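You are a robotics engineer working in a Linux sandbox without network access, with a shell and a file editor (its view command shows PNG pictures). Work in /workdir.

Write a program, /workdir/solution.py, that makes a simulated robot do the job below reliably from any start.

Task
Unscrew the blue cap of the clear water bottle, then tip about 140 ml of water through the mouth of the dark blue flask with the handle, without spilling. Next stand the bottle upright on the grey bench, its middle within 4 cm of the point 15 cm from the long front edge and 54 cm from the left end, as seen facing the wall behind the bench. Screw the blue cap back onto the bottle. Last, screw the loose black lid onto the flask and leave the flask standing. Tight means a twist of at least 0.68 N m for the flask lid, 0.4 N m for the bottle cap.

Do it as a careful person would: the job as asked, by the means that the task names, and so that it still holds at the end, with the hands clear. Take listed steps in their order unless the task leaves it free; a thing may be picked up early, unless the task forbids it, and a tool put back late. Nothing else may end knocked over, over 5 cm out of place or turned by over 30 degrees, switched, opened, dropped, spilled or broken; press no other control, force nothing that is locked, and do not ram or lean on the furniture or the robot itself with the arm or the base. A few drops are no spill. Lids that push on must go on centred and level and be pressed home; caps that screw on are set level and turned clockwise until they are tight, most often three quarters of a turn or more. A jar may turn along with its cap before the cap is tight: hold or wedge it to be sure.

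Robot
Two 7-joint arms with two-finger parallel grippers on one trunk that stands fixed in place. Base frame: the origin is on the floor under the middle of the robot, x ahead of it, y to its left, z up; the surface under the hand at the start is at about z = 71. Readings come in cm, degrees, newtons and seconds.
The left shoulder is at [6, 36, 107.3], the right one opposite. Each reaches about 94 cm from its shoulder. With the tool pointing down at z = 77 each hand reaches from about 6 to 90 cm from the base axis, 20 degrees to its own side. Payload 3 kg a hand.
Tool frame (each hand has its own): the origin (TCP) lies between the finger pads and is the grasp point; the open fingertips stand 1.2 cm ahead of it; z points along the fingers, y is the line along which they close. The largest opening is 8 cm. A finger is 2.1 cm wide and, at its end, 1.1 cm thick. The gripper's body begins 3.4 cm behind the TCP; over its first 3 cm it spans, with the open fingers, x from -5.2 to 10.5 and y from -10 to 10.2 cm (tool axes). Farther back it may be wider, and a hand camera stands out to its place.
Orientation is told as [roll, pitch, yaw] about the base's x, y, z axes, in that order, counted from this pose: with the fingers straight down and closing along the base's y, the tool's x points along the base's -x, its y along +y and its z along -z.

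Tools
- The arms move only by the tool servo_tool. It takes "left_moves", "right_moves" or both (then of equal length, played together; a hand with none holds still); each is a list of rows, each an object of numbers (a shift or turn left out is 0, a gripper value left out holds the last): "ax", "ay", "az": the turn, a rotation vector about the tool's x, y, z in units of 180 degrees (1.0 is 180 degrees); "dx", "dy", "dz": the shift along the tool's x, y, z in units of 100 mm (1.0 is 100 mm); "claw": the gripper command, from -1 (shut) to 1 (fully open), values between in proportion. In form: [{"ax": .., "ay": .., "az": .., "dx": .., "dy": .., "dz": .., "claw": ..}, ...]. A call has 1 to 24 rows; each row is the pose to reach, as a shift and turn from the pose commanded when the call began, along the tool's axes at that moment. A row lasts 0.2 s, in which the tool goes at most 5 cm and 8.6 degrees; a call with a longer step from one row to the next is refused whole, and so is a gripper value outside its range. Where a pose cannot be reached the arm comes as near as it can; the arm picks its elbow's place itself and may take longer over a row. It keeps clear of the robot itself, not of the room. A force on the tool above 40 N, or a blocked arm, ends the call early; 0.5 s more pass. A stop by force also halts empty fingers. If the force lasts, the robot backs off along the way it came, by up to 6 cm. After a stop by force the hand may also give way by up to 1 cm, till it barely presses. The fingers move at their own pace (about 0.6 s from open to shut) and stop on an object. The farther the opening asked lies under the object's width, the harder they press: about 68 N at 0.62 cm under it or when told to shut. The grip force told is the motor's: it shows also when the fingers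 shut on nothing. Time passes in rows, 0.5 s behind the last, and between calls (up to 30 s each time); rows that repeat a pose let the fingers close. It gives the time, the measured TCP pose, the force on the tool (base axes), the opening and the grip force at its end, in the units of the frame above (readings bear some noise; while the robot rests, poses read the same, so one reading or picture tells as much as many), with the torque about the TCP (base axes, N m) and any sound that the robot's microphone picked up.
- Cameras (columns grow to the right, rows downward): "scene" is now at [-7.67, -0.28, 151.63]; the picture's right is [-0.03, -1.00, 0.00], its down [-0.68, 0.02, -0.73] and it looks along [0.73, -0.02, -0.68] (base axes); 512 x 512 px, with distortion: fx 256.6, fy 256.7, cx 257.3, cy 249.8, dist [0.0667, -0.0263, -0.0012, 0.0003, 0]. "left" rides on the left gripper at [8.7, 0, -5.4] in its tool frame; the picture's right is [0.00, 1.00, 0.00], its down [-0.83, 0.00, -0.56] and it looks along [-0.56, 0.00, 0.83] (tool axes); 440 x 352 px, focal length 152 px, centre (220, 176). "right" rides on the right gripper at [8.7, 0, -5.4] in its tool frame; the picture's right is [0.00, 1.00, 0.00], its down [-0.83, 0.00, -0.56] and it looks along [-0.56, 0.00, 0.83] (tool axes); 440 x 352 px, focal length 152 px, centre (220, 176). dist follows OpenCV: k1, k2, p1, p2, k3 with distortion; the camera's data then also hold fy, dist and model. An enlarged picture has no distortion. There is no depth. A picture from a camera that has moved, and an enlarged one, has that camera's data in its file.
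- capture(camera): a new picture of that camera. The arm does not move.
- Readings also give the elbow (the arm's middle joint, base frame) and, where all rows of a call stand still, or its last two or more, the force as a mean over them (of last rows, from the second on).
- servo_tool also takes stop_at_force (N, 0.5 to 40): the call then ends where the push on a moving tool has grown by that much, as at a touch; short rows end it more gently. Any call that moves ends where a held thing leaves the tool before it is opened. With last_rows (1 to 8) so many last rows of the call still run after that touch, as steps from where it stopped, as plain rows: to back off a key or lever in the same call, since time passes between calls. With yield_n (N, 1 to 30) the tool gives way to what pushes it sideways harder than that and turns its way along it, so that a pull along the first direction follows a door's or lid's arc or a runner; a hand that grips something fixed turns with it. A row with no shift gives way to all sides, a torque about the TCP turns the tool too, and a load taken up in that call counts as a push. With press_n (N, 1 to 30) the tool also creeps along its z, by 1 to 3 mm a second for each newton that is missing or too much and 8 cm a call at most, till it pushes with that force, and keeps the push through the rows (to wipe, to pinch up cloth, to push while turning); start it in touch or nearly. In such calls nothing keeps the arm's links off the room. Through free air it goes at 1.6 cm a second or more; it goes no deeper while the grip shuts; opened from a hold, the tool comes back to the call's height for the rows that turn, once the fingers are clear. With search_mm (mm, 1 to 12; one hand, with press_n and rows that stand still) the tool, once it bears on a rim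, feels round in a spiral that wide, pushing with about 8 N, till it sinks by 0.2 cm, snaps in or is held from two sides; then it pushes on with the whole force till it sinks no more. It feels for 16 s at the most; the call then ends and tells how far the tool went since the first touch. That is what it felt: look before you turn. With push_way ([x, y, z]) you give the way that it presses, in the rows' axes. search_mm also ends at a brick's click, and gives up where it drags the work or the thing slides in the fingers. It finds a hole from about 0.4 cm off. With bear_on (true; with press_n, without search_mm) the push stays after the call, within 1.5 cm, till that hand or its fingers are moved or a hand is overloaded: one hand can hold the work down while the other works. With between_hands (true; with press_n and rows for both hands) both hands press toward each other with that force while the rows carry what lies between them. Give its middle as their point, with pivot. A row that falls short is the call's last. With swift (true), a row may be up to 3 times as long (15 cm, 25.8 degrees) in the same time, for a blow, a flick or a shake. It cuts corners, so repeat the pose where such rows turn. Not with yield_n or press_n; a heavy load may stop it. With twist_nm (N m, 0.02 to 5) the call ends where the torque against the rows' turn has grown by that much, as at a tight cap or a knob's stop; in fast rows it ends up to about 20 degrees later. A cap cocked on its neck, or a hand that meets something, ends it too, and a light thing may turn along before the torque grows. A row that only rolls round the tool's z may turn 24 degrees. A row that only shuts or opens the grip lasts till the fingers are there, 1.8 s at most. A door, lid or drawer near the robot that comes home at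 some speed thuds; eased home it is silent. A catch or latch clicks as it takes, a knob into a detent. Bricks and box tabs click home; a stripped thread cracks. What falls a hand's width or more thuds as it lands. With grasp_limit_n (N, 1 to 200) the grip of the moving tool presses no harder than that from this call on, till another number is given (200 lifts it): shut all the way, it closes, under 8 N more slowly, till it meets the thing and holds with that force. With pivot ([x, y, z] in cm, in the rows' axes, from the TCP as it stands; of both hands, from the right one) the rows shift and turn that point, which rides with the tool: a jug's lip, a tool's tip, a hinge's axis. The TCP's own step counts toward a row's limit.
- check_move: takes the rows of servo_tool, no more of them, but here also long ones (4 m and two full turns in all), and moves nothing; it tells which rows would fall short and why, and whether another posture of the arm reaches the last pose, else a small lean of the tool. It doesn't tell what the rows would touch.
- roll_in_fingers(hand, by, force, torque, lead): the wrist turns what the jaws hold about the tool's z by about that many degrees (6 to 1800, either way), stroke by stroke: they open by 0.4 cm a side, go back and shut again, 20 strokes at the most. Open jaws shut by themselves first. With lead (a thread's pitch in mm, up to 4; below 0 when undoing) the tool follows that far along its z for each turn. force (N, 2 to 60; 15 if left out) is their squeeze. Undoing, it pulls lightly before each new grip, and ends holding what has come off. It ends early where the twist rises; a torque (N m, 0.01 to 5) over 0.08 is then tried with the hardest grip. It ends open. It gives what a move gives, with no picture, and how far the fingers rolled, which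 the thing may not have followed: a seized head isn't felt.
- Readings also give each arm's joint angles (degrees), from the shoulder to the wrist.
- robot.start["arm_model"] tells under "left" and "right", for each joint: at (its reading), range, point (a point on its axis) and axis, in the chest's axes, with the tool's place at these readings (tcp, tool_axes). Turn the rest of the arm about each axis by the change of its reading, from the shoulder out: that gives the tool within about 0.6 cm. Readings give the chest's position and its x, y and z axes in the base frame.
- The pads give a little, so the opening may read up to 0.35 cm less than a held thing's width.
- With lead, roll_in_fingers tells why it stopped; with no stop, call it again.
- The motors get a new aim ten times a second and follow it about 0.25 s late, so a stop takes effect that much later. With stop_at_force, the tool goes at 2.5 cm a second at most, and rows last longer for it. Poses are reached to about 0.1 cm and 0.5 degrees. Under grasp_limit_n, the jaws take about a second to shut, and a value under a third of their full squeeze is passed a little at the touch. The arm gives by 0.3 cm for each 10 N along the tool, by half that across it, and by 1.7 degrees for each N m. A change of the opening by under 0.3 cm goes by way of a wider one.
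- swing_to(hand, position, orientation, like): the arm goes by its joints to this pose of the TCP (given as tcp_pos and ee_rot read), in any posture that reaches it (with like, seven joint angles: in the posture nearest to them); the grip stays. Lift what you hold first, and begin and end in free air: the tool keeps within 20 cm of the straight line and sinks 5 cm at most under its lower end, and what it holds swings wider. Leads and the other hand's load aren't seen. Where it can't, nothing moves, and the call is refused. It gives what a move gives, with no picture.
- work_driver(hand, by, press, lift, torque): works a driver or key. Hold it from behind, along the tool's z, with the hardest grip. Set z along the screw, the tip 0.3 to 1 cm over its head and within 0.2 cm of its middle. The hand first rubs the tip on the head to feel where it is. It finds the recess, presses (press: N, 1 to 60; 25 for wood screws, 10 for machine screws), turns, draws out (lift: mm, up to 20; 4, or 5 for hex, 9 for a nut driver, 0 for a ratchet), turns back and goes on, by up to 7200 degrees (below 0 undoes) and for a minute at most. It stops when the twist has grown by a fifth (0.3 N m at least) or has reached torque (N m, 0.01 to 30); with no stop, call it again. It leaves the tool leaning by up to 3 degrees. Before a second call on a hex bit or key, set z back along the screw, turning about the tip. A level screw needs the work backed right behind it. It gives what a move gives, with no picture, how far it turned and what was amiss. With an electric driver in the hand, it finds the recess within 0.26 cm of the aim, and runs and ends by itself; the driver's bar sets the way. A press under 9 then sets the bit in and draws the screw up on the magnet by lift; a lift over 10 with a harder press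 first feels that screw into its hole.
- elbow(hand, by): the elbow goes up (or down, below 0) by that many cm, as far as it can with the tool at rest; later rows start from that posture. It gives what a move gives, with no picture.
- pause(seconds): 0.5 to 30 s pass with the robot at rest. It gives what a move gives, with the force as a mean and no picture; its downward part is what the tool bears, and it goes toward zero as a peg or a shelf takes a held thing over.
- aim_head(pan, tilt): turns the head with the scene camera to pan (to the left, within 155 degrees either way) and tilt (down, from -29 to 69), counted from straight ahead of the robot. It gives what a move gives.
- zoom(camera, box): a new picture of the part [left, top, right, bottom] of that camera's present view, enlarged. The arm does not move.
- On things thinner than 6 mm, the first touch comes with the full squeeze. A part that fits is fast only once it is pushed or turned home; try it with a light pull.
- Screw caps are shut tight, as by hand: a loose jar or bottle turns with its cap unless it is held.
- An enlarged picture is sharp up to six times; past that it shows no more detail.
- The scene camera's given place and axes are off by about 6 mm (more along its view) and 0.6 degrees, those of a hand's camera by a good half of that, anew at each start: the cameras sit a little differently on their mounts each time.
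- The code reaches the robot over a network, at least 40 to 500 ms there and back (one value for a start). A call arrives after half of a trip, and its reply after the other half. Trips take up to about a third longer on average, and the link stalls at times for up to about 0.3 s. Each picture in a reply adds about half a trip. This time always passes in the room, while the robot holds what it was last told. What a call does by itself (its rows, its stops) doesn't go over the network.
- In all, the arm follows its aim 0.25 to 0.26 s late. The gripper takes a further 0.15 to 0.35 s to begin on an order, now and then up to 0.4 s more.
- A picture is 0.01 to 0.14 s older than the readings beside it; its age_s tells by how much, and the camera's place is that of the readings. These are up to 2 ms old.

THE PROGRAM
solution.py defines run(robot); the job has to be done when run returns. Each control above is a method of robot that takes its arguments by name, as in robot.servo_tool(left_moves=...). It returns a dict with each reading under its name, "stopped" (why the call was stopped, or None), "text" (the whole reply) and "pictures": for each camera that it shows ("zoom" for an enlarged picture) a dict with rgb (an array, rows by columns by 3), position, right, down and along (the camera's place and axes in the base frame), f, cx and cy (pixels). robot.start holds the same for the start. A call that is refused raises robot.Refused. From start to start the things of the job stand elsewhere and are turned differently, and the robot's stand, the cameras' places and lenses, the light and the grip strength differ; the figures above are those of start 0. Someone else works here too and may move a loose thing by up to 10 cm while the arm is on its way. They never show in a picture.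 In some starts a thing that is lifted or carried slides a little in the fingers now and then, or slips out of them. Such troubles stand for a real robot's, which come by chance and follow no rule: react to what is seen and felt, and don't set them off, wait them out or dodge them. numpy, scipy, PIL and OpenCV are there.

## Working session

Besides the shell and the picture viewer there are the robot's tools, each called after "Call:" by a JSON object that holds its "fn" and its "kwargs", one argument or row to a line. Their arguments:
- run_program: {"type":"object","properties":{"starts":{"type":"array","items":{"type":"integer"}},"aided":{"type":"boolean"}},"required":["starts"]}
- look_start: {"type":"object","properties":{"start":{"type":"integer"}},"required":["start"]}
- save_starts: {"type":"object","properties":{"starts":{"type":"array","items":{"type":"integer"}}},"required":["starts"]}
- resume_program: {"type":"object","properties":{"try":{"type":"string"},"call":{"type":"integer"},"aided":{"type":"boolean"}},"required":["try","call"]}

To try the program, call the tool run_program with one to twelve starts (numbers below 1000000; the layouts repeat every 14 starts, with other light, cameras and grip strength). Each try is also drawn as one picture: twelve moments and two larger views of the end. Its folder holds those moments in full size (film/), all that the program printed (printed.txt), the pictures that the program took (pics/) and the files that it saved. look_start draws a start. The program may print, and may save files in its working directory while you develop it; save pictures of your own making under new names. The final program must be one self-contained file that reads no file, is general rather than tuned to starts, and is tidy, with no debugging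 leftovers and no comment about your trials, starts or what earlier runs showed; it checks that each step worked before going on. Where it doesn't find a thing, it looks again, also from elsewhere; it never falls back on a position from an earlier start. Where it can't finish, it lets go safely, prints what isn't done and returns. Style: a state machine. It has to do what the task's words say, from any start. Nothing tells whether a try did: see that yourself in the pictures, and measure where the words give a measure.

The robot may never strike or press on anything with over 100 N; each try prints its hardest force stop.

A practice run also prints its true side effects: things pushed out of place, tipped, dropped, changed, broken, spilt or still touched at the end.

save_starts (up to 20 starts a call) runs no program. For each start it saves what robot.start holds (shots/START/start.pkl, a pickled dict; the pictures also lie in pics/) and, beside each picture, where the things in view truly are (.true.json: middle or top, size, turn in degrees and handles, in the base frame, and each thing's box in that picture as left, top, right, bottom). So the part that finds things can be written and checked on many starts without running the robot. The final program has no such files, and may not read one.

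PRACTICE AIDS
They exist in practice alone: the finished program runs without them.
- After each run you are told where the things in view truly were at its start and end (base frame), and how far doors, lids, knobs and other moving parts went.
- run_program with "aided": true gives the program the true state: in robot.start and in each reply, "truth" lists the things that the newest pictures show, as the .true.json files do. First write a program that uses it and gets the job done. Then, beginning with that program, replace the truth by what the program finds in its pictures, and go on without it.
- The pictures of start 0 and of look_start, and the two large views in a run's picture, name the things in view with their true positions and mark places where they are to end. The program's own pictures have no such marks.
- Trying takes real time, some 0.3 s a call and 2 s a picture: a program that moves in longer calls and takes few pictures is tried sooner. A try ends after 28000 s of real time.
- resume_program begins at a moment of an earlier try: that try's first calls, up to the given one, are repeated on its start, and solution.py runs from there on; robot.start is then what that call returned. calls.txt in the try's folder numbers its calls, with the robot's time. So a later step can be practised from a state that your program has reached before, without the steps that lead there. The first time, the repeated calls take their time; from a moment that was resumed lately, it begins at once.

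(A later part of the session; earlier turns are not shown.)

```bash
cd /workdir; sed -n 471,940p dev/p3_job.py
```

```text
        self.handle = wrap(self.handle + by)
        self.free_right()
        if apart(self.measure(RIM), spot) > 2:
            raise Setback('the flask did not get to its spot')

    def move_flask(self):
        """Brings the flask to where both hands can work on it."""
        self.free_right()
        if RECAP in self.done:
            self.free_left()
        self.find_handle(bearing(self.places[RIM] - SHOULDER) + 90)
        if self.ring_in_left is None:
            self.see(CAPPED, 13, 'scene')
        self.see(LID, 13, 'scene')
        offsets = sorted(product((0, 3, 6, 9), (0, -3, 3, 6, 9)), key=np.linalg.norm)
        spots = (self.on_bench(6.5 + deeper, GOAL_FROM_LEFT + 21.0 + aside) for deeper, aside in offsets)
        plan = self.flask_plan(p for p in spots if apart(p, self.places[LID]) > 14 and apart(p, self.goal) > 19)
        if plan and (apart(plan[0], self.places[RIM]) > 2 or abs(wrap(self.handle - FLASK_YAW)) > 40):
            self.carry_flask(*plan)
        self.flask_spot = self.places[RIM]
        return self.next_step()

    def next_step(self):
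        """The state that takes the job on from what is done so far."""
        if {STAND, RECAP} <= self.done:
            return self.inspect if CLOSE in self.done else self.hold_flask
        if self.ring_in_left is None:
            return self.take_bottle
        if self.poured is None:
            return self.lift_bottle if self.top is RING else self.unscrew_cap
        return self.take_cap if STAND in self.done else self.stand_bottle

    # ------------------------------------------------------------ states: the bottle

    def bottle_spot(self):
        """The goal, a little nearer to the right arm where that is stretched there."""
        nearer = np.interp(apart(self.goal, SHOULDER), (77.0, 78.5, 89.0, 90.0), (0.0, 1.5, 1.5, 2.3))
        return self.goal - nearer * heading(bearing(self.goal - SHOULDER))

    def with_bottle(self):
        """Notes how the left hand has gripped the standing bottle; returns what is to be done with it."""
        self.note_ring(at_height(self.measure(self.top), STANDING[RING]))
        self.done.discard(STAND)
        if self.poured is not None and apart(self.bottle(), self.goal) < 3:
            self.done.add(STAND)
        return self.next_step()

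    def take_bottle(self):
        self.free_left()
        self.watch(self.top, BOTTLE_YAW + 180, 12, 8)
        self.reach_in(self.top, from_side(BOTTLE_YAW), BOTTLE_GRIP_HEIGHT, self.squeeze)
        return self.with_bottle()

    def unscrew_cap(self):
        self.free_right()
        if not self.left.holds(*BODY_WIDTH):
            return self.take_bottle
        if not can_turn(self.bottle()):
            return self.stand_bottle
        self.take_off(BOTTLE_CAP)
        self.top = RING
        self.places[RING] = self.bottle()
        self.done.add(OPEN)
        return self.park_cap

    def park_cap(self):
        if self.carries(BOTTLE_CAP) and self.put_down(BOTTLE_CAP):
            return self.next_step()
        return self.find_cap

    def raise_bottle(self):
        self.left.rise(self.left.pose()[0][2] + STANDING[RING] + BOTTLE_LIFT - self.ring()[2])

    def carry_bottle(self, spot):
        """Brings the upright bottle to just over a spot on the bench."""
        R = from_side(BOTTLE_YAW)
        self.right.rise(RIGHT_OVERHEAD + BOTTLE_LIFT)
        self.raise_bottle()
        self.left.move(at_height(spot, STANDING[RING] + BOTTLE_LIFT) - R @ self.ring_in_left, R, step=2.0)

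    def lift_bottle(self):
        """Brings the open bottle, just over the bench, to the flask and weighs it."""
        if not self.left.holds(*BODY_WIDTH):
            return self.take_bottle
        if apart(self.watch(RIM, POUR_YAW + 90, 16, -4), self.flask_spot) > 3:
            return self.move_flask
        self.raise_bottle()
        self.left.move(*self.pour_pose(0.0), step=2.0)
        weight = self.weigh(30)
        if not self.check_ring() or self.bottle_slid() > 1.6 or weight < POUR_ML * NEWTONS_PER_ML / 4:
            print('The bottle does not hang as it was gripped.')
            return self.stand_bottle
        if self.last_tilt is None:
            self.full_weight = weight
        return self.pour

    def pour_pose(self, tilt):
        """The left hand's pose that tilts the bottle so, with its lip on the way to the flask's mouth."""
        R = from_side(POUR_YAW, tilt)
        lip = (self.places[RIM] - np.interp(tilt, LIP_TILT, LIP_BACK) * heading(POUR_YAW - 90)
               + np.interp(tilt, LIP_TILT, LIP_HEIGHT) * UP)
        return lip - R @ (self.ring_in_left + [RING_TO_MOUTH, NECK_RADIUS, 0.0]), R

    def tilt_now(self):
        axis = self.left.pose()[1][:, 0]
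        return float(np.degrees(np.arccos(np.clip(axis[2], -1, 1))))

    def tilt_to(self, tilt, pace=5.0, hold=0):
        """Tilts the bottle by pace degrees a row, and stands still for hold rows."""
        start = self.tilt_now()
        p0, shares = self.left.pose()[0], eased(abs(tilt - start) / pace)
        off_path = p0 - self.pour_pose(start)[0]
        poses = [self.pour_pose(start + (tilt - start) * s) for s in shares]
        poses = [(p + (1 - s) * off_path, R) for (p, R), s in zip(poses, shares)]
        self.left.play(poses + poses[-1:] * hold)

    def right_bottle(self):
        """Turns the tipped bottle upright, with a look on the way whether it has slid."""
        if self.tilt_now() > 60:
            self.tilt_to(55.0)
            self.check_ring()
        if self.tilt_now() > 5:
            self.tilt_to(0.0)

    def weigh(self, seconds):
        self.rig.call('pause', seconds=seconds)
        return self.left.weight()

    def gone(self, seconds):
        """How many ml have left the bottle."""
        return (self.full_weight - self.weigh(seconds)) / NEWTONS_PER_ML

    def pour(self):
        """Tips the bottle over the flask, a little at a time, till it has lost the weight asked for."""
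        if self.tilt_now() > 5 or not self.left.holds(*BODY_WIDTH):
            self.right_bottle()
            return self.lift_bottle
        for tilt in (55.0, 70.0):
            mouth = self.places[RIM]
            self.tilt_to(tilt)
            if not self.check_ring() or self.bottle_slid() > 2.5:
                raise Setback('the bottle has slid in the fingers')
            if not self.see(RIM, 2.5, share=0.55) or apart(self.places[RIM], mouth) > 1:
                raise Setback('the flask has been moved')
        poured = 0.0 if self.last_tilt is None else self.gone(20)
        for _ in range(3):
            if poured < POUR_ML - 12:
                self.let_run(poured)
                poured = self.gone(20)
        self.poured = poured
        print(f'Poured about {poured:.0f} ml.')
        if abs(poured - POUR_ML) < 25:
            self.done.add(POUR)
        return self.stand_bottle

    def let_run(self, poured):
        """Tilts on in ever smaller steps while the water runs, and back when enough has gone."""
        onset = 87.0 - (self.full_weight - 2.6) / NEWTONS_PER_ML / ML_PER_DEGREE
        tilt = float(np.clip(onset, 72.0, 88.0)) if self.last_tilt is None else self.last_tilt
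        self.tilt_to(tilt - 4, pace=3.0)
        while poured < POUR_ML - 8 and tilt < LIP_TILT[-1]:
            self.check_ring(2.0)
            tilt += float(np.clip(0.4 * (POUR_ML - poured) / ML_PER_DEGREE, 0.2, 2.0))
            self.last_tilt = tilt
            self.tilt_to(tilt, pace=1.5, hold=12)
            poured = self.gone(3 if poured < POUR_ML / 3 else 12)
        self.tilt_to(min(onset, tilt) - 9, pace=3.0)

    def stand_bottle(self):
        """Sets the bottle down at its place, lets it settle and takes hold of it again."""
        self.right_bottle()
        if not self.left.holds(*BODY_WIDTH):
            return self.take_bottle
        spot, R = self.bottle_spot(), from_side(BOTTLE_YAW)
        if self.top is RING and apart(self.places[CAP], spot) < 6:
            return self.make_way
        self.carry_bottle(spot)
        if not (self.left.shift(-1.5 * UP, step=1.0, stop_at_force=4)
                or self.left.shift(-4.5 * UP, step=0.3, stop_at_force=4)):
            raise Setback('the bottle did not meet the bench')
        self.open_left()
        place = self.watch(self.top, BOTTLE_YAW + 180, 12, 4)
        if apart(place, spot) > 2:
            return self.take_bottle
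        self.left.move(at_height(place - 0.3 * R[:, 2], BENCH + BOTTLE_GRIP_HEIGHT), R, stop_at_force=8)
        self.left.shut(self.squeeze)
        return self.with_bottle()

    # ------------------------------------------------------------ turning the cap and the lid

    def yaw_in(self, low, high):
        return wrap(yaw_of(self.right.pose()[1]), (low + high) / 2)

    def downward(self):
        """The way down, in the right tool's axes."""
        return [float(v) for v in -self.right.pose()[1][2]]

    def grip_anew(self, closure, place, yaw, aside):
        """Lets go of the cap or lid and grips it at yaw, or farther aside if the lid's bar is in the way."""
        centre = place + closure.grip * UP
        for yaw in (yaw, yaw + aside, yaw + 2 * aside):
            if self.right.read('finger_gap') < closure.opening - 0.3:
                self.right.open(closure.opening)
            now = wrap(yaw_of(self.right.pose()[1]), bearing(place - SHOULDER) + 45)
            if abs(yaw - now) > 3:
                self.right.move(centre, from_above(now, self.lean), step=1.0)
                self.right.turn(place, yaw - now, pace=20)
            self.right.move(centre, from_above(yaw, self.lean), step=1.0)
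            self.right.shut(FULL_GRIP)
            if self.right.holds(*closure.wall):
                return
        raise Setback(f'the right hand missed the {NAMES[closure.alone]}')

    def take_off(self, closure):
        """Turns the cap or lid counter-clockwise till it lifts off."""
        self.lean = least_lean(self.places[closure.placed])
        low, high = stroke(self.places[closure.placed], self.lean)
        aside = min((high - low) / 3, 50.0)
        self.right.open(min(closure.opening + 0.9, 8.0))
        self.reach_down(closure.placed, from_above(low, self.lean), closure.grip, (7.0, 2.7), FULL_GRIP)
        place, turned = self.places[closure.placed], 0.0
        if not self.right.holds(*closure.wall):
            self.grip_anew(closure, place, low + aside, aside / 2)
        for needed in (330.0, 480.0, 720.0):
            while turned < needed:
                if self.yaw_in(low, high) > high - 10:
                    self.grip_anew(closure, place + PITCH * min(turned / 360, 1) * UP, max(high - 180, low), aside)
                by = min(high - self.yaw_in(low, high), needed - turned)
                self.right.turn(place, by, rise=PITCH * by / 360, pace=12)
                turned += by
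            if not self.left.holds(*BODY_WIDTH):
                raise Setback('the left hand has lost its hold')
            self.note_held(place + PITCH * UP)
            p, R = self.right.commanded()
            if not (self.right.shift(2.2 * UP, step=0.4, stop_at_force=6) and self.right.holds(*closure.width)):
                self.carried = closure
                return
            self.right.move(p, R)
            self.hold_harder(closure)
        raise Setback(f'the {NAMES[closure.alone]} did not come off')

    def hold_harder(self, closure):
        """Squeezes the bottle a little more, in case it turns along with its cap."""
        if closure is BOTTLE_CAP:
            self.squeeze = min(self.squeeze + 8, 50.0)
            self.left.shut(self.squeeze)

    def set_on(self, closure):
        """Sets the carried cap or lid on its seat and lets it settle; tells whether it went down far enough."""
        seat = self.places[closure.seat]
        rest, R = seat + closure.set_on * UP, at_ease(seat, self.lean)
        above = rest + HOVER * UP - R @ self.in_right[0]
        self.right.travel(above, R, above[2])
        for gap in (HOVER / 2, -0.8):
            self.check_held(closure)
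            R = Rotation.from_rotvec(np.cross(R @ self.in_right[1], UP)).as_matrix() @ R
            self.right.move(at_height(rest, self.held()[0][2]) - R @ self.in_right[0], R, step=1.0)
            self.right.move(rest + gap * UP - R @ self.in_right[0], R, step=0.2, stop_at_force=4)
        if closure is BOTTLE_CAP and self.carries(closure) and self.held()[0][2] > rest[2] + 0.35:
            self.right.play([self.right.commanded()] * 3, press_n=6, search_mm=4, push_way=self.downward())
        if not self.carries(closure) or self.held()[0][2] > rest[2] + (0.45 if closure is BOTTLE_CAP else 0.8):
            return False
        self.right.open(closure.opening)
        self.carried, self.places[closure.placed] = None, rest
        return True

    def screw_down(self, closure):
        """Turns the cap or lid clockwise till it is tight; tells whether it then sits as it should."""
        seat = self.places[closure.seat]
        self.lean = least_lean(seat + 2 * UP)
        low, high = stroke(seat + 2 * UP, self.lean)
        aside = -min((high - low) / 3, 50.0)
        turned, twist, nudges = 0.0, 0.0, 0
        while twist < closure.twist and turned < 620 and nudges < 24:
            if not self.right.holds(*closure.width) or self.yaw_in(low, high) < low + 3:
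                sunk = min(PITCH * turned / 360, closure.set_on - closure.tight)
                self.grip_anew(closure, seat + (closure.set_on - sunk) * UP, min(low + 180, high), aside)
            start = self.yaw_in(low, high)
            if twist < 0.13:
                snug = self.right.turn(seat, low - start, pace=10, press_n=6, push_way=self.downward(), twist_nm=0.2)
                twist = 0.25 if snug else 0.0
            else:
                self.right.turn(seat, -float(np.clip(9 * (closure.twist - twist), 1.5, 3.5)))
                twist, nudges = self.right.read('ft_torque')[2], nudges + 1
                if nudges in (10, 17):
                    self.hold_harder(closure)
            turned += start - self.yaw_in(low, high)
        self.right.open(closure.opening)
        p, R = self.right.pose()
        self.right.move(drawn_in(p + 7 * UP, R))
        tight_place = self.places[closure.placed] = seat + closure.tight * UP
        return bool(twist > 0.85 * closure.twist and turned > 150 and self.see(closure.placed, 2.5)
                    and np.linalg.norm(self.places[closure.placed] - tight_place) < 0.6)

    # ------------------------------------------------------------ states: closing the bottle and the flask

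    def take_cap(self):
        if not self.pick_up(BOTTLE_CAP):
            return self.make_way
        if self.upturned:
            return self.turn_cap_over
        return self.set_cap if STAND in self.done and self.lean in self.seat_leans(BOTTLE_CAP) else self.park_cap

    def set_cap(self):
        if not (self.carries(BOTTLE_CAP) and self.set_on(BOTTLE_CAP)):
            return self.park_cap
        self.top = CAPPED
        return self.screw_cap

    def screw_cap(self):
        if not self.screw_down(BOTTLE_CAP):
            print('The cap does not sit tight.')
            return self.unscrew_cap
        if STAND in self.done:
            self.done.add(RECAP)
        return self.next_step()

    def hold_flask(self):
        """Takes the flask with the camera below, which leaves the room above it to the right hand."""
        self.free_right()
        self.free_left()
        self.find_handle(FLASK_YAW + 180)
        mouth = self.places[RIM]

        def room(yaw):
            R = from_side(yaw, 180)
            path = [at_height(mouth - back * R[:, 2], BENCH + FLASK_GRIP_HEIGHT) for back in (0, 4, 8, 11)]
            return min(clearance(p, R, [self.bottle_post(), self.lid_post()]) for p in path)

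        yaws = [y for y in np.arange(-85.0, -54.0, 5.0) if abs(wrap(y - self.handle)) < 55 and room(y) > 1]
        if not yaws or apart(mouth, self.flask_spot) > 3:
            return self.move_flask
        yaw = max(yaws, key=lambda y: min(room(y), 2.5) - 0.02 * abs(y - FLASK_YAW))
        self.watch(RIM, yaw + 180, 13, 8)
        if self.left.pose()[1][2, 0] > 0.5:
            self.left.move(R=from_side(yaw, 90))
        self.reach_in(RIM, from_side(yaw, 180), FLASK_GRIP_HEIGHT, GENTLE_GRIP)     # so it can yield to the lid
        return self.take_lid

    def take_lid(self):
        if not self.pick_up(FLASK_LID):
            return self.make_way
        if self.upturned:
            return self.turn_lid_over
        ready = self.left.holds(*BODY_WIDTH) and self.lean in self.seat_leans(FLASK_LID)
        return self.set_lid if ready else self.park_lid

    def set_lid(self):
        return self.screw_lid if self.carries(FLASK_LID) and self.set_on(FLASK_LID) else self.park_lid

    def screw_lid(self):
        self.left.shut(FULL_GRIP)
        if not self.screw_down(FLASK_LID):
            print('The lid does not sit tight.')
            return self.unscrew_lid
        self.done.add(CLOSE)
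        return self.inspect

    def inspect(self):
        """Takes the hands clear, and looks whether the flask and the bottle still stand as they should."""
        self.free_right()
        self.free_left()
        self.hover(self.places[LID] + 16 * UP, from_above(bearing(self.places[LID] - SHOULDER)))
        if not (self.see(LID, 2.5) or self.see(LID, 13) or self.see(LID, 13, 'scene')):
            self.done.discard(CLOSE)
            raise Stuck('the closed flask is not seen standing')
        if apart(self.watch(CAPPED, bearing(self.bottle() - SHOULDER), 12, 6), self.goal) > 3:
            self.done.discard(STAND)
            return self.take_bottle
        self.go_to_lookout(LOOKOUTS[0])
        return None

    # ------------------------------------------------------------ states: after a mishap

    def find_cap(self):
        """A cap that has fallen onto the neck is caught in the thread, and only turns clockwise."""
        place = self.find_fallen(BOTTLE_CAP)
        if place is None:
            return self.make_way
        if place[2] < BENCH + 10:
            return self.next_step()
        self.top = CAPPED
        return self.screw_cap

    def turn_cap_over(self):
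        return self.next_step() if self.turn_over(BOTTLE_CAP) else self.find_cap

    def turn_lid_over(self):
        return self.take_lid if self.turn_over(FLASK_LID) else self.find_lid

    def find_lid(self):
        place = self.find_fallen(FLASK_LID)
        if place is None:
            return self.make_way
        if place[2] < BENCH + 10:
            return self.take_lid
        return self.screw_lid if apart(place, self.places[RIM]) < 0.4 else self.unscrew_lid

    def unscrew_lid(self):
        self.free_right()
        self.left.shut(FULL_GRIP)
        self.take_off(FLASK_LID)
        return self.park_lid

    def park_lid(self):
        return self.hold_flask if self.carries(FLASK_LID) and self.put_down(FLASK_LID) else self.find_lid

    def make_way(self):
        """Takes the left hand aside, and the flask too if need be, to leave room round the cap or lid."""
        closure = FLASK_LID if RECAP in self.done else BOTTLE_CAP
        self.free_right()
        if closure is FLASK_LID:
            self.free_left()
        elif self.left.holds(*BODY_WIDTH):
            self.done.discard(STAND)
            self.carry_bottle(self.on_bench(GOAL_FROM_FRONT, GOAL_FROM_LEFT - 22))
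        else:
            return self.take_bottle
        with suppress(Setback):     # right beside the flask, it may show to the scene camera alone
            self.watch_on_bench(closure)
        place, mouth = self.places[closure.alone], self.places[RIM]
        if not self.bench_grip(closure, place, self.posts(closure)):
            spots = (at_height(self.on_bench(*p), mouth[2]) for p in product(range(7, 23, 3), range(66, 100, 3)))
            plan = self.flask_plan(spot for spot in sorted(spots, key=lambda p: apart(p, mouth))
                                   if self.bench_grip(closure, place, self.posts(closure, spot), spare=0.8))
            if plan is None:
                raise Stuck(f'the {NAMES[closure.alone]} is out of reach')
            self.carry_flask(*plan)
        return self.take_lid if closure is FLASK_LID else self.take_cap

    # ------------------------------------------------------------ running

    def let_go(self):
        """Sets down what the hands carry and takes them clear."""
        troubles = (Setback, Stuck, self.rig.robot.Refused)
        with suppress(*troubles):
            if self.ring_in_left is not None and self.left.holds(*BODY_WIDTH):
                self.right_bottle()
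                self.left.shift(-6 * UP, step=0.3, stop_at_force=4)
        with suppress(*troubles):
            if self.carried and self.carries(self.carried):
                self.put_down(self.carried)
        with suppress(*troubles):
            self.free_right()
        with suppress(*troubles):
            if self.goal is not None:
                self.free_left()

    def run(self):
        state, visits = self.survey, Counter()
        try:
            while state:
                visits[state] += 1
                if visits[state] > 6:
                    raise Stuck(f'the step "{state.__name__}" keeps failing')
                try:
                    state = state()
                except (Setback, self.rig.robot.Refused) as setback:
                    print(f'Trying "{state.__name__}" anew: {setback}.')
        except Stuck as reason:
            print(f'Giving up: {reason}.')
            self.let_go()
        left = [step for step in STEPS if step not in self.done]
        print('Not done: ' + '; '.join(left) + '.' if left else 'All steps are done.')


def run(robot):
    Job(robot).run()
```

```bash
cd /workdir; cat dev/p1_vision.py; cat dev/dbg.py dev/inj.py dev/plan1.py dev/plan2.py dev/plan3.py
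```

```text
# ---------------------------------------------------------------- seeing

# A round thing: its outline is that of these circles (radius, height over its reference point), and
# it shows its feature at one of these insets from the outline. It counts as seen when the given
# share of the outline lies on edges of the feature.
Shape = namedtuple('Shape', 'circles feature insets share')
RIM = Shape(((3.27, 0.0),), 'dark', (0.12, 0.6), 0.8)                           # from the flask's mouth
LID = Shape(((3.48, 0.0), (3.48, 1.8), (3.07, 2.62)), 'dark', (0.6,), 0.6)      # from the lid's foot
CAP = Shape(((1.63, -1.33), (1.63, -0.1), (1.54, 0.0)), 'blue', (0.6,), 0.7)    # from the cap's top
CAPPED = Shape(((1.62, -1.85),) + CAP.circles, 'blue', (0.6,), 0.75)            # the cap and the ring
RING = Shape(((1.63, -0.06), (1.63, 0.06)), 'blue', (0.12,), 0.7)               # the ring on the open neck

Fit = namedtuple('Fit', 'place axis share')


def camera_of(picture):
    return np.array(picture['position']), np.column_stack([picture['right'], picture['down'], picture['along']])


class View:
    """An enlarged picture with its camera, corrected by the known error of the camera's mount."""

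    def __init__(self, picture, mount):
        self.given = camera_of(picture)
        self.position, self.axes = self.mounted(mount)
        self.f, self.centre = picture['f'], np.array([picture['cx'], picture['cy']]) - 0.5
        r, g, b = np.moveaxis(cv2.GaussianBlur(picture['rgb'].astype(np.float32), (0, 0), 0.8), 2, 0)
        self.size = np.array(r.shape[::-1])
        self.features = {'dark': -np.log((r + g + b) / 3 + 25) / 0.45,
                         'blue': (b - np.maximum(r, g) - 0.5 * np.abs(g - r)) / (b + 25) / 0.22}

    def mounted(self, mount):
        position, axes = self.given
        return position + axes @ mount[:3], axes @ Rotation.from_rotvec(mount[3:]).as_matrix()

    def project(self, points):
        d = (points - self.position) @ self.axes
        return self.centre + self.f * d[..., :2] / np.maximum(d[..., 2:], 1e-3)

    def shows(self, pixels):
        return ((pixels >= 1) & (pixels <= self.size - 2)).all(axis=-1)

    def sample(self, feature, pixels):
        """The feature at these pixels; a step of 1 is a plain edge."""
        flat = np.clip(pixels, -9, 9999).reshape(-1, pixels.shape[-2], 2).astype(np.float32)
        parts = [cv2.remap(self.features[feature], flat[i:i + 30000], None, cv2.INTER_LINEAR,
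                           borderMode=cv2.BORDER_REPLICATE) for i in range(0, len(flat), 30000)]
        return np.concatenate(parts).reshape(pixels.shape[:-1])

    def contrast(self, feature, inside, outside):
        """How much more of the feature the inside points show than their partners: -1 to 1."""
        a, b = self.project(inside), self.project(outside)
        step = np.clip(self.sample(feature, a) - self.sample(feature, b), -1.0, 1.0)
        return np.where(self.shows(a) & self.shows(b), step, 0.0)


def search(view, shape, middle, reach, plane=np.eye(3)[:2], axis=UP):
    """The best few matches of a shape on a grid round middle, in the plane of two given ways."""
    step = 0.1 if reach < 6 else 0.2 if reach < 15 else 0.5
    line = np.arange(-reach, reach + step / 2, step)
    places = middle + np.stack(np.meshgrid(line, line), axis=-1).reshape(-1, 2) @ plane
    places = places[view.shows(view.project(places))]
    if not len(places):
        return []
    away = unit(np.cross(axis, np.cross(places - view.position, axis)) + 1e-9)[:, None]
    angles = np.radians(np.arange(7.5, 360, 15))[:, None]
    outward = np.cos(angles) * away + np.sin(angles) * np.cross(axis, away)
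    radii, heights = np.array(shape.circles).T
    edge = places[:, None] + np.where(np.cos(angles) > 0, heights.max(), heights.min()) * axis + radii.max() * outward
    doubt = np.zeros(len(places))
    if shape is RIM and reach > 15:     # from afar, the dark wall under it tells the rim from the lid
        wall = view.project(places[:, None] - 2.0 * away - np.array([[5.0], [8.0], [11.0], [14.0]]) * UP)
        light = np.percentile(view.sample('dark', view.project(edge + 1.7 * outward)), 25, axis=1)[:, None]
        doubt = 0.15 * ((view.sample('dark', wall) - light < 1.0) & view.shows(wall)).sum(axis=1)
    matches = []
    for inset in shape.insets:
        if inset < 0.3:                 # a thin band stands out on both sides
            bands = [edge - (inset + off) * outward for off in ((0.0,) if step < 0.15 else (-0.1, 0.0, 0.1))]
            score = np.max([sum(view.contrast(shape.feature, band, band + side * outward) for side in (-0.2, 0.2)) / 2
                            for band in bands], axis=0)
        else:
            score = view.contrast(shape.feature, edge - inset * outward, edge + 0.45 * outward)
        score = score.mean(axis=1) - doubt
        for _ in range(3):
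            if score.max() > 0.25:
                matches.append((score.max(), places[np.argmax(score)]))
                score[np.linalg.norm(places - matches[-1][1], axis=1) < radii.max()] = 0.0
    return [place for _, place in sorted(matches, key=lambda match: -match[0])]


def outline(pixels, count=120):
    """Evenly spread points on the convex outline of these pixels, and their outward normals."""
    hull = cv2.convexHull(pixels.astype(np.float32))[:, 0].astype(float)
    edges = np.roll(hull, -1, axis=0) - hull
    lengths = np.linalg.norm(edges, axis=1)
    ends = np.cumsum(lengths)
    marks = (np.arange(count) + 0.5) * ends[-1] / count
    k = np.searchsorted(ends, marks)
    points = hull[k] + edges[k] * (1 - (ends[k] - marks) / lengths[k])[:, None]
    normals = unit(edges[k][:, ::-1] * [1, -1])
    return points, normals * np.sign(((points - hull.mean(axis=0)) * normals).sum())


def fit(view, shape, place, axis=UP, hinge=None, pinch=None, slack=0.5, depth_slack=0.5):
    """Fits the shape's outline to the picture's edges, within about slack of the given place.

    The shape may also turn about the line hinge, and be pressed oval along the line pinch.
    """
    ray = unit(place - view.position)
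    scale = view.f / max((place - view.position) @ view.axes[:, 2], 1.0)
    side = unit(np.cross(axis, [0.6, 0.8, 0.01]))
    circle = heading(np.arange(0.0, 360.0, 4.0)) @ np.array([side, np.cross(axis, side), axis])
    model = np.concatenate([r * circle + h * axis for r, h in shape.circles])

    def turn(x):
        return np.eye(3) if hinge is None else rot(hinge, 20 * x[3])

    def drawn(x):
        pressed = model if pinch is None else model - 0.2 * x[4] * np.outer(model @ pinch, pinch)
        return view.project(place + x[:3] + pressed @ turn(x).T)

    def misses(x, normals, reached):
        return (normals @ drawn(x).T).max(axis=1) - reached

    def cost(x, normals, reached, give):
        miss = misses(x, normals, reached) / give
        return np.r_[miss / np.sqrt(1 + miss ** 2), x[:3] @ ray / depth_slack, x[:3] / 2, x[3:]]

    x = np.zeros(5)
    for width in (slack, 0.6 * slack, 0.15, 0.08):
        points, normals = outline(drawn(x))
        points, normals = points[view.shows(points)], normals[view.shows(points)]
        if len(points) < 30:
            return Fit(place, axis, 0.0)
        span = max(width * scale, 2.5)
        offsets = np.arange(-span - 1.5, span + 1.6, 0.25)
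        profile = view.sample(shape.feature, points[:, None] + offsets[:, None] * normals[:, None])
        drop = profile[:, :-12] - profile[:, 12:]
        if shape is RIM and scale > 12:     # a bright line shows inside the rim: take the outer plain edge
            peaks = drop >= cv2.dilate(drop, np.ones((1, 9)))
            best = np.argmax(peaks * (np.minimum(drop, 0.6) + 0.1 * offsets[6:-6] / span), axis=1)
        else:
            best = np.argmax(drop * (1 - 0.4 * (offsets[6:-6] / span) ** 2), axis=1)
        strong = drop[np.arange(len(best)), best] > 0.3
        if strong.sum() < 20:
            return Fit(place, axis, 0.0)
        normals = normals[strong]
        reached = (points[strong] * normals).sum(axis=1) + offsets[6:-6][best[strong]]
        x = least_squares(cost, x, args=(normals, reached, max(span / 4, 0.8)), x_scale=0.1, max_nfev=12).x
    on_edge = np.abs(misses(x, normals, reached)) < max(0.06 * scale, 1.0)
    return Fit(place + x[:3], turn(x) @ axis, on_edge.sum() / 120)


def best_fit(view, shape, guesses, share=None, **options):
    """The fit with the most outline on edges, or None if none has enough."""
    best = None
    for guess in guesses:
        for slack in (0.5, 0.2):
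            found = fit(view, shape, guess, slack=slack, **options)
            if found.share >= (best.share if best else share or shape.share):
                best = found
            if found.share > 0.95:
                return found
    return best


def hollow(view, top):
    """Whether the cap shows its shaded inside there, and not its even top."""
    disc = top + np.array([0.0, 0.5, 0.9, 1.2])[:, None, None] * heading(np.arange(0.0, 360.0, 15.0))
    return bool(np.ptp(np.percentile(view.sample('dark', view.project(disc)), (10, 90))) > 0.7)


def mount_error(views, places):
    """From sightings of one still thing: the camera's error on its mount, the thing's place, the worst misfit."""
    seen = [(p - v.position) @ v.axes for v, p in zip(views, places)]

    def misses(x):
        out = []
        for view, s in zip(views, seen):
            position, axes = view.mounted(x[:6])
            miss, ray = (x[6:9] - position) @ axes - s * (1 + x[9]), unit(s)
            out.append(np.r_[(miss - (miss @ ray) * ray) / 0.015, miss @ ray / 0.08])
        return np.concatenate(out)

    spread = np.array([0.3, 0.3, 0.3, 0.006, 0.006, 0.006])
    x = least_squares(lambda x: np.r_[misses(x), x[:6] / spread, x[9] / 0.005],
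                      np.r_[np.zeros(6), np.mean(places, axis=0), 0.0], x_scale='jac').x
    return x[:6], x[6:9], float(np.abs(misses(x)).max())


def handle_bearing(views, mouth):
    """The way that the flask's handle points, or None if it doesn't stand out as a thick dark tube."""
    bearings = np.arange(-180.0, 180.0, 3.0)
    radii, depths = np.array([[5.0, 1.8], [5.6, 2.1], [6.1, 2.6], [6.5, 3.4], [6.5, 4.5], [6.5, 5.6]]).T[..., None]
    tube = mouth + radii * heading(bearings)[:, None] - depths * UP
    score = np.zeros(len(bearings))
    for view in views:
        aside = unit(np.cross(tube - view.position, np.gradient(tube, axis=1)))
        dark = np.array([view.sample('dark', view.project(tube + s * aside)) for s in (-1.3, 1.3, -0.3, 0.0, 0.3)])
        steps = np.clip((dark[2:].min(axis=0) - dark[:2]) / 2, 0.0, 1.0) * view.shows(view.project(tube))
        score += steps.mean(axis=(0, 2)) / len(views)
    score = sum(np.roll(score, k) for k in (-1, 0, 1)) / 3
    best = int(np.argmax(score))
    rival = score[np.abs(wrap(bearings - bearings[best])) > 30].max()
    return float(bearings[best]) if score[best] > max(0.25, 1.6 * rival) else None


def first_edge(view, start, way, offsets):
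    """Going from start along way on the bench: (how far, how plain) the first straight edge across it is."""
    steps = np.arange(0.0, 80.0, 0.2)
    pixels = view.project(start + steps[:, None] * heading(way) + offsets[:, None, None] * heading(way - 90))
    dark, shown = view.sample('dark', pixels), view.shows(pixels)
    change = np.abs(dark[:, 3:] - dark[:, :-3]) * (shown[:, 3:] & shown[:, :-3])
    plain = np.percentile(cv2.dilate(change, np.ones((1, 3))), 30, axis=0)
    hits = np.flatnonzero(plain > 0.3)
    if not len(hits):
        return None, 0.0
    return steps[hits[0]] + 1.2, np.percentile(change[:, hits[0]:hits[0] + 10], 30, axis=0).max()


def bench_corner(view, inside):
    """From a point on the bench: its front left corner and the bearing of its depth, or None."""
    tries = [(first_edge(view, inside, yaw + 180, np.arange(8.0, 34.0)), yaw) for yaw in np.arange(-10.0, 10.1, 1.0)]
    (front, plain), yaw = max(tries, key=lambda t: t[0][1])
    if front is None:
        return None
    on_edge = inside - front * heading(yaw) + 10.0 * heading(yaw + 90)
    left, _ = first_edge(view, on_edge, yaw + 90, np.arange(2.0, 20.0))
    return None if left is None else (on_edge + left * heading(yaw + 90), yaw)


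# ======== development only
import time as _time, traceback as _tb, sys as _sys, pickle as _pk
np.set_printoptions(precision=2, suppress=True, linewidth=200, legacy='1.25')
_S = dict(n=0, T={}, t0=_time.time(), zoom=0, trace=[], t=0, job=None, short=[], hard=0)
_log = open('log.txt', 'w')
_print = print
def _L(*a):
    _print(*a, file=_log, flush=True)
def print(*a, **k):
    _L(*a); _S['short'].append('#%d ' % _S['n'] + ' '.join(map(str, a))[:105])
def _v(x): return '[' + ','.join('%.2f' % v for v in x) + ']'
_call = Rig.call
def _who():
    w = [f.name for f in _tb.extract_stack()[:-2] if f.name in Job.__dict__ and f.name != 'run']
    return '>'.join(w[:1] + w[1:][-1:])
def _dbg_call(self, control, **a):
    try:
        r = _call(self, control, **a)
    except Exception as e:
        print('REFUSED', control, str(e)[:300]); raise
    _S['n'] += 1; _S['zoom'] += control == 'zoom'
    _S['T'].update({t['name']: t for t in r.get('truth', [])})
    if control in ('servo_tool', 'pause'):
        _S['t'] = r['time_s']
        s = 'right' if 'right_moves' in a else 'left'; h = self.hands[s]; R = h.pose()[1]
        o = ' '.join('%s=%s' % (k[:4], v) for k, v in a.items() if not k.endswith('moves') and k != 'push_way')
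        ang = 'y%.0f l%.1f' % (wrap(yaw_of(R), 90), np.degrees(np.arccos(min(-R[2, 2], 1)))) if s == 'right' else 'az%.0f t%.1f' % (bearing(R[:, 2]), np.degrees(np.arccos(np.clip(R[2, 0], -1, 1))))
        known = ('time_s', 'left_', 'right_', 'chest', 'head pan', 'left joints allow', 'right joints allow', 'stops so far')
        ex = [l[:190] for l in r['text'].split('\n') if not l.startswith(known) and not l.startswith('stopped in')]
        st = r['stopped']
        st = '' if not st else 'STOP' + st[15:17] if ('changed by as much' in st or 'torque grew' in st) else 'STOP ' + st[11:160]
        _L('%d t%.0f %s %s%d %s' % (_S['n'], r['time_s'], _who(), s[0].upper(), len(a.get(s + '_moves', [])), o), _v(r[s + '_tcp_pos']), ang, 'F' + str(r.get(s + '_mean force', r[s + '_ft_force'])).replace(' ', ''), 'T%.2f' % r[s + '_ft_torque'][2], 'g%.2f/%.0f' % (r[s + '_finger_gap'], r[s + '_grip_force']), st, *ex)
        _S['trace'].append(dict(n=_S['n'], who=_who(), q={k: r[k + '_joint angles'] for k in ('left', 'right')}))
        for l in ex:
            if l and 'search_mm' not in a and 'hardest press' not in l: _S['short'].append('#%d %s' % (_S['n'], l[-90:]))
    return r
Rig.call = _dbg_call
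_bf = best_fit
def best_fit(view, shape, guesses, **o):
    f = _bf(view, shape, guesses, **o)
    name, dz = {RIM: ('flask', 8.5), LID: ('flask lid', -1.8), CAP: ('bottle cap', .7), CAPPED: ('bottle cap', .7), RING: ('water bottle', 10)}[shape]
    t = _S['T'].get(name); e = ''; X = None
    if t:
        X = np.array(t['centre']) + dz * o.get('axis', UP) - (2.1 * heading(t['yaw']) if shape is RIM else 0)
        e = 'yaw %s tilt %s' % (t['yaw'], t['tilt']) + (' ERR %s' % _v(f.place - X) if f else ' true ' + _v(X))
    j = _S['job']
    if f and shape is RING and 'axis' in o:
        p, R = j.left.pose(); e += ' inleft ' + _v(R.T @ (f.place - p))
    if f and 'hinge' in o:
        p, R = j.right.pose(); e += ' inright ' + _v(R.T @ (f.place - p))
    _L('   %d z%d see %s' % (_S['n'], _S['zoom'], NAMES[shape]), '%s s%.2f a%.1f' % (_v(f.place), f.share, np.degrees(np.arccos(min(f.axis[2], 1)))) if f else 'NONE', e)
    _S['trace'].append(dict(n=_S['n'], zoom=_S['zoom'], who=_who(), name=NAMES[shape], guesses=guesses, options=o, fit=f and tuple(f), true=X, mount=j.rig.mounts['right'], left=j.left.pose(), right=j.right.pose()))
    return f
def _loud(name):
    f = globals()[name]
    def g(*a, **k):
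        r = f(*a, **k); _L('  ', name, r); return r
    globals()[name] = g
for _n in ('mount_error', 'handle_bearing', 'bench_corner'): _loud(_n)
_sd = Job.screw_down
def _screw(self, c):
    ok = _sd(self, c); seat = self.places[c.seat]
    T = [l.split(' T')[1][:5] for l in open('log.txt') if 'screw_down R1 ' in l and ' T' in l]
    print('screwed', NAMES[c.alone], ok, 'T', T[-2:-1], 'off', _v(self.places[c.placed] - seat - c.tight * UP)); return ok
Job.screw_down = _screw
def _body(job): job.run()
def run(robot):
    try:
        _S['job'] = Job(robot); _body(_S['job'])
    except Exception:
        _L(_tb.format_exc()); _S['short'].append(_tb.format_exc()[-500:])
    _pk.dump(_S['trace'], open('trace.pkl', 'wb'))
    _print('\n'.join(_S['short'][-26:])); _print('sim', int(_S['t']), 'real', int(_time.time() - _S['t0']))

# ======== staged drops (development only)
_LAY = [(65.5,16.9),(55.3,15.5),(51.4,18.8),(61.1,18.4),(49.1,24.4),(66.4,20.5),(60.1,20.2),(68.3,20.7),(54.2,25.0),(46.9,24.2),(63.7,18.1),(48.6,18.7),(54.4,20.8),(53.0,21.6)]
_call2 = Rig.call
def _state():
    w = [f.name for f in _tb.extract_stack() if f.name in Job.__dict__ and f.name != 'run']
    return w[0] if w else ''
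def _inj_call(self, control, **a):
    j = _S['job']
    if control == 'servo_tool' and j and _S.get('plan'):
        st = _state(); side = 'right' if 'right_moves' in a else 'left'; h = self.hands[side]; rows = a[side + '_moves']
        for ev in _S['plan']:
            if ev[0] != st or ev[1] != side or not h.holds(2, 7.5) or 'claw' in rows[0]: continue
            p0, R0 = h.pose(); P = [p0 + R0 @ [r[k] * 10 for k in ('dx', 'dy', 'dz')] for r in rows]
            ks = [k for k, p in enumerate(P) if ev[2](j, p, a)]
            if not ks: continue
            _S['plan'].remove(ev); k = ks[0]; g = min(h.read('finger_gap') + 0.9, 8.0)
            rr = [dict(r) for r in rows[:k + 1]]; rr += [dict(rr[-1]) for _ in range(2)]
            for r in rr[k:]: r['claw'] = g / 4 - 1
            _call2(self, 'servo_tool', **{side + '_moves': rr[:24]}); _call2(self, 'pause', seconds=1.0)
            r = _call2(self, 'servo_tool', **{side + '_moves': [dict(claw=-1.0)]})
            _call2(self, 'capture', camera='right')
            t = _S['T'].get({'cap': 'bottle cap', 'lid': 'flask lid'}.get(st[-3:], 'water bottle' if side == 'left' else 'flask'), {})
            print('STAGED', st, 'at', _v(P[k]), 'gap', r[side + '_finger_gap'], '->', t.get('centre'), t.get('tilt'))
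            r = dict(r); r['stopped'] = 'the held thing left the tool'; return r
    return _call2(self, control, **a)
Rig.call = _inj_call
def _out(d): return ('park_cap', 'right', lambda j, p, a: apart(p, j.bottle()) > d)
def _back(d): return ('set_cap', 'right', lambda j, p, a: apart(p, j.bottle()) < d)
def _lid(d): return ('set_lid', 'right', lambda j, p, a: apart(p, j.places[RIM]) < d)
_lift = ('unscrew_cap', 'right', lambda j, p, a: a.get('stop_at_force') == 6 and p[2] > 96)
_desc = ('park_cap', 'right', lambda j, p, a: p[2] < 88)
_lidup = ('set_lid', 'right', lambda j, p, a: p[2] > 85)
_b1 = ('lift_bottle', 'left', lambda j, p, a: apart(p, j.places[RING]) > 5)
_b2 = ('stand_bottle', 'left', lambda j, p, a: apart(p, j.goal) < 8)
_fl = ('move_flask', 'right', lambda j, p, a: apart(p, j.places[RIM]) > 2)
def _body(job):
    sv = job.survey
    def survey():
        r = sv(); lay = int(np.argmin([apart(job.bottle(), q) for q in _LAY])); _S['plan'] = list(_PLANS.get(lay, []))
        if 'skip' in _S['plan']:
            _S['plan'].remove('skip'); job.done |= {OPEN, POUR, STAND, RECAP}; job.poured = 140
        return r
    job.survey = survey
    job.run()
_PLANS = {0: [_lift, _back(12), _lid(0.5)], 1: [_out(2.0), _lidup], 2: [_out(5), _lid(9)], 3: [_out(14), _b2, _lid(5)],
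          4: [_fl, _desc, _back(0.5), _lid(2.5)], 5: [_out(8), _b1, _lid(1.3)], 6: [_b1, _back(2.5), _lid(0.5)], 7: [_fl, _back(10), _lid(7)],
          8: [_out(20), _back(5), _lid(3.5)], 9: [_lift, _b2, _back(1.2), _lid(2)], 10: [_out(3.5), _back(0.5), _lid(12)], 11: [_fl, _out(10), _back(7), _lid(1)]}
_PLANS = {0: [_lift, _back(12)], 1: ['skip', _lidup, _lid(0.5)], 2: [_out(5), _back(0.5)], 3: ['skip', _lid(9), _lid(2.5)],
          4: ['skip', _lid(5), _lid(0.5)], 5: ['skip', _lid(7), _lid(1.3)], 6: [_b1, _back(2.5)], 7: [_out(10), _lid(0.3)],
          8: [_out(14), _b2], 9: ['skip', _lid(3.5), _lid(12)], 10: [_out(3.5), _back(7)], 11: ['skip', _lid(1), _lid(2)]}
_PLANS = {0: [_lid(15)], 1: [_lid(12)], 2: [_lid(9)], 3: [_lid(14)], 4: [_lid(16)], 5: [_lid(11)], 6: [_lidup], 7: [_lid(7)],
          8: [_lid(13)], 9: [_lid(10)], 10: [_lid(8)], 13: [_lid(6)]}
```

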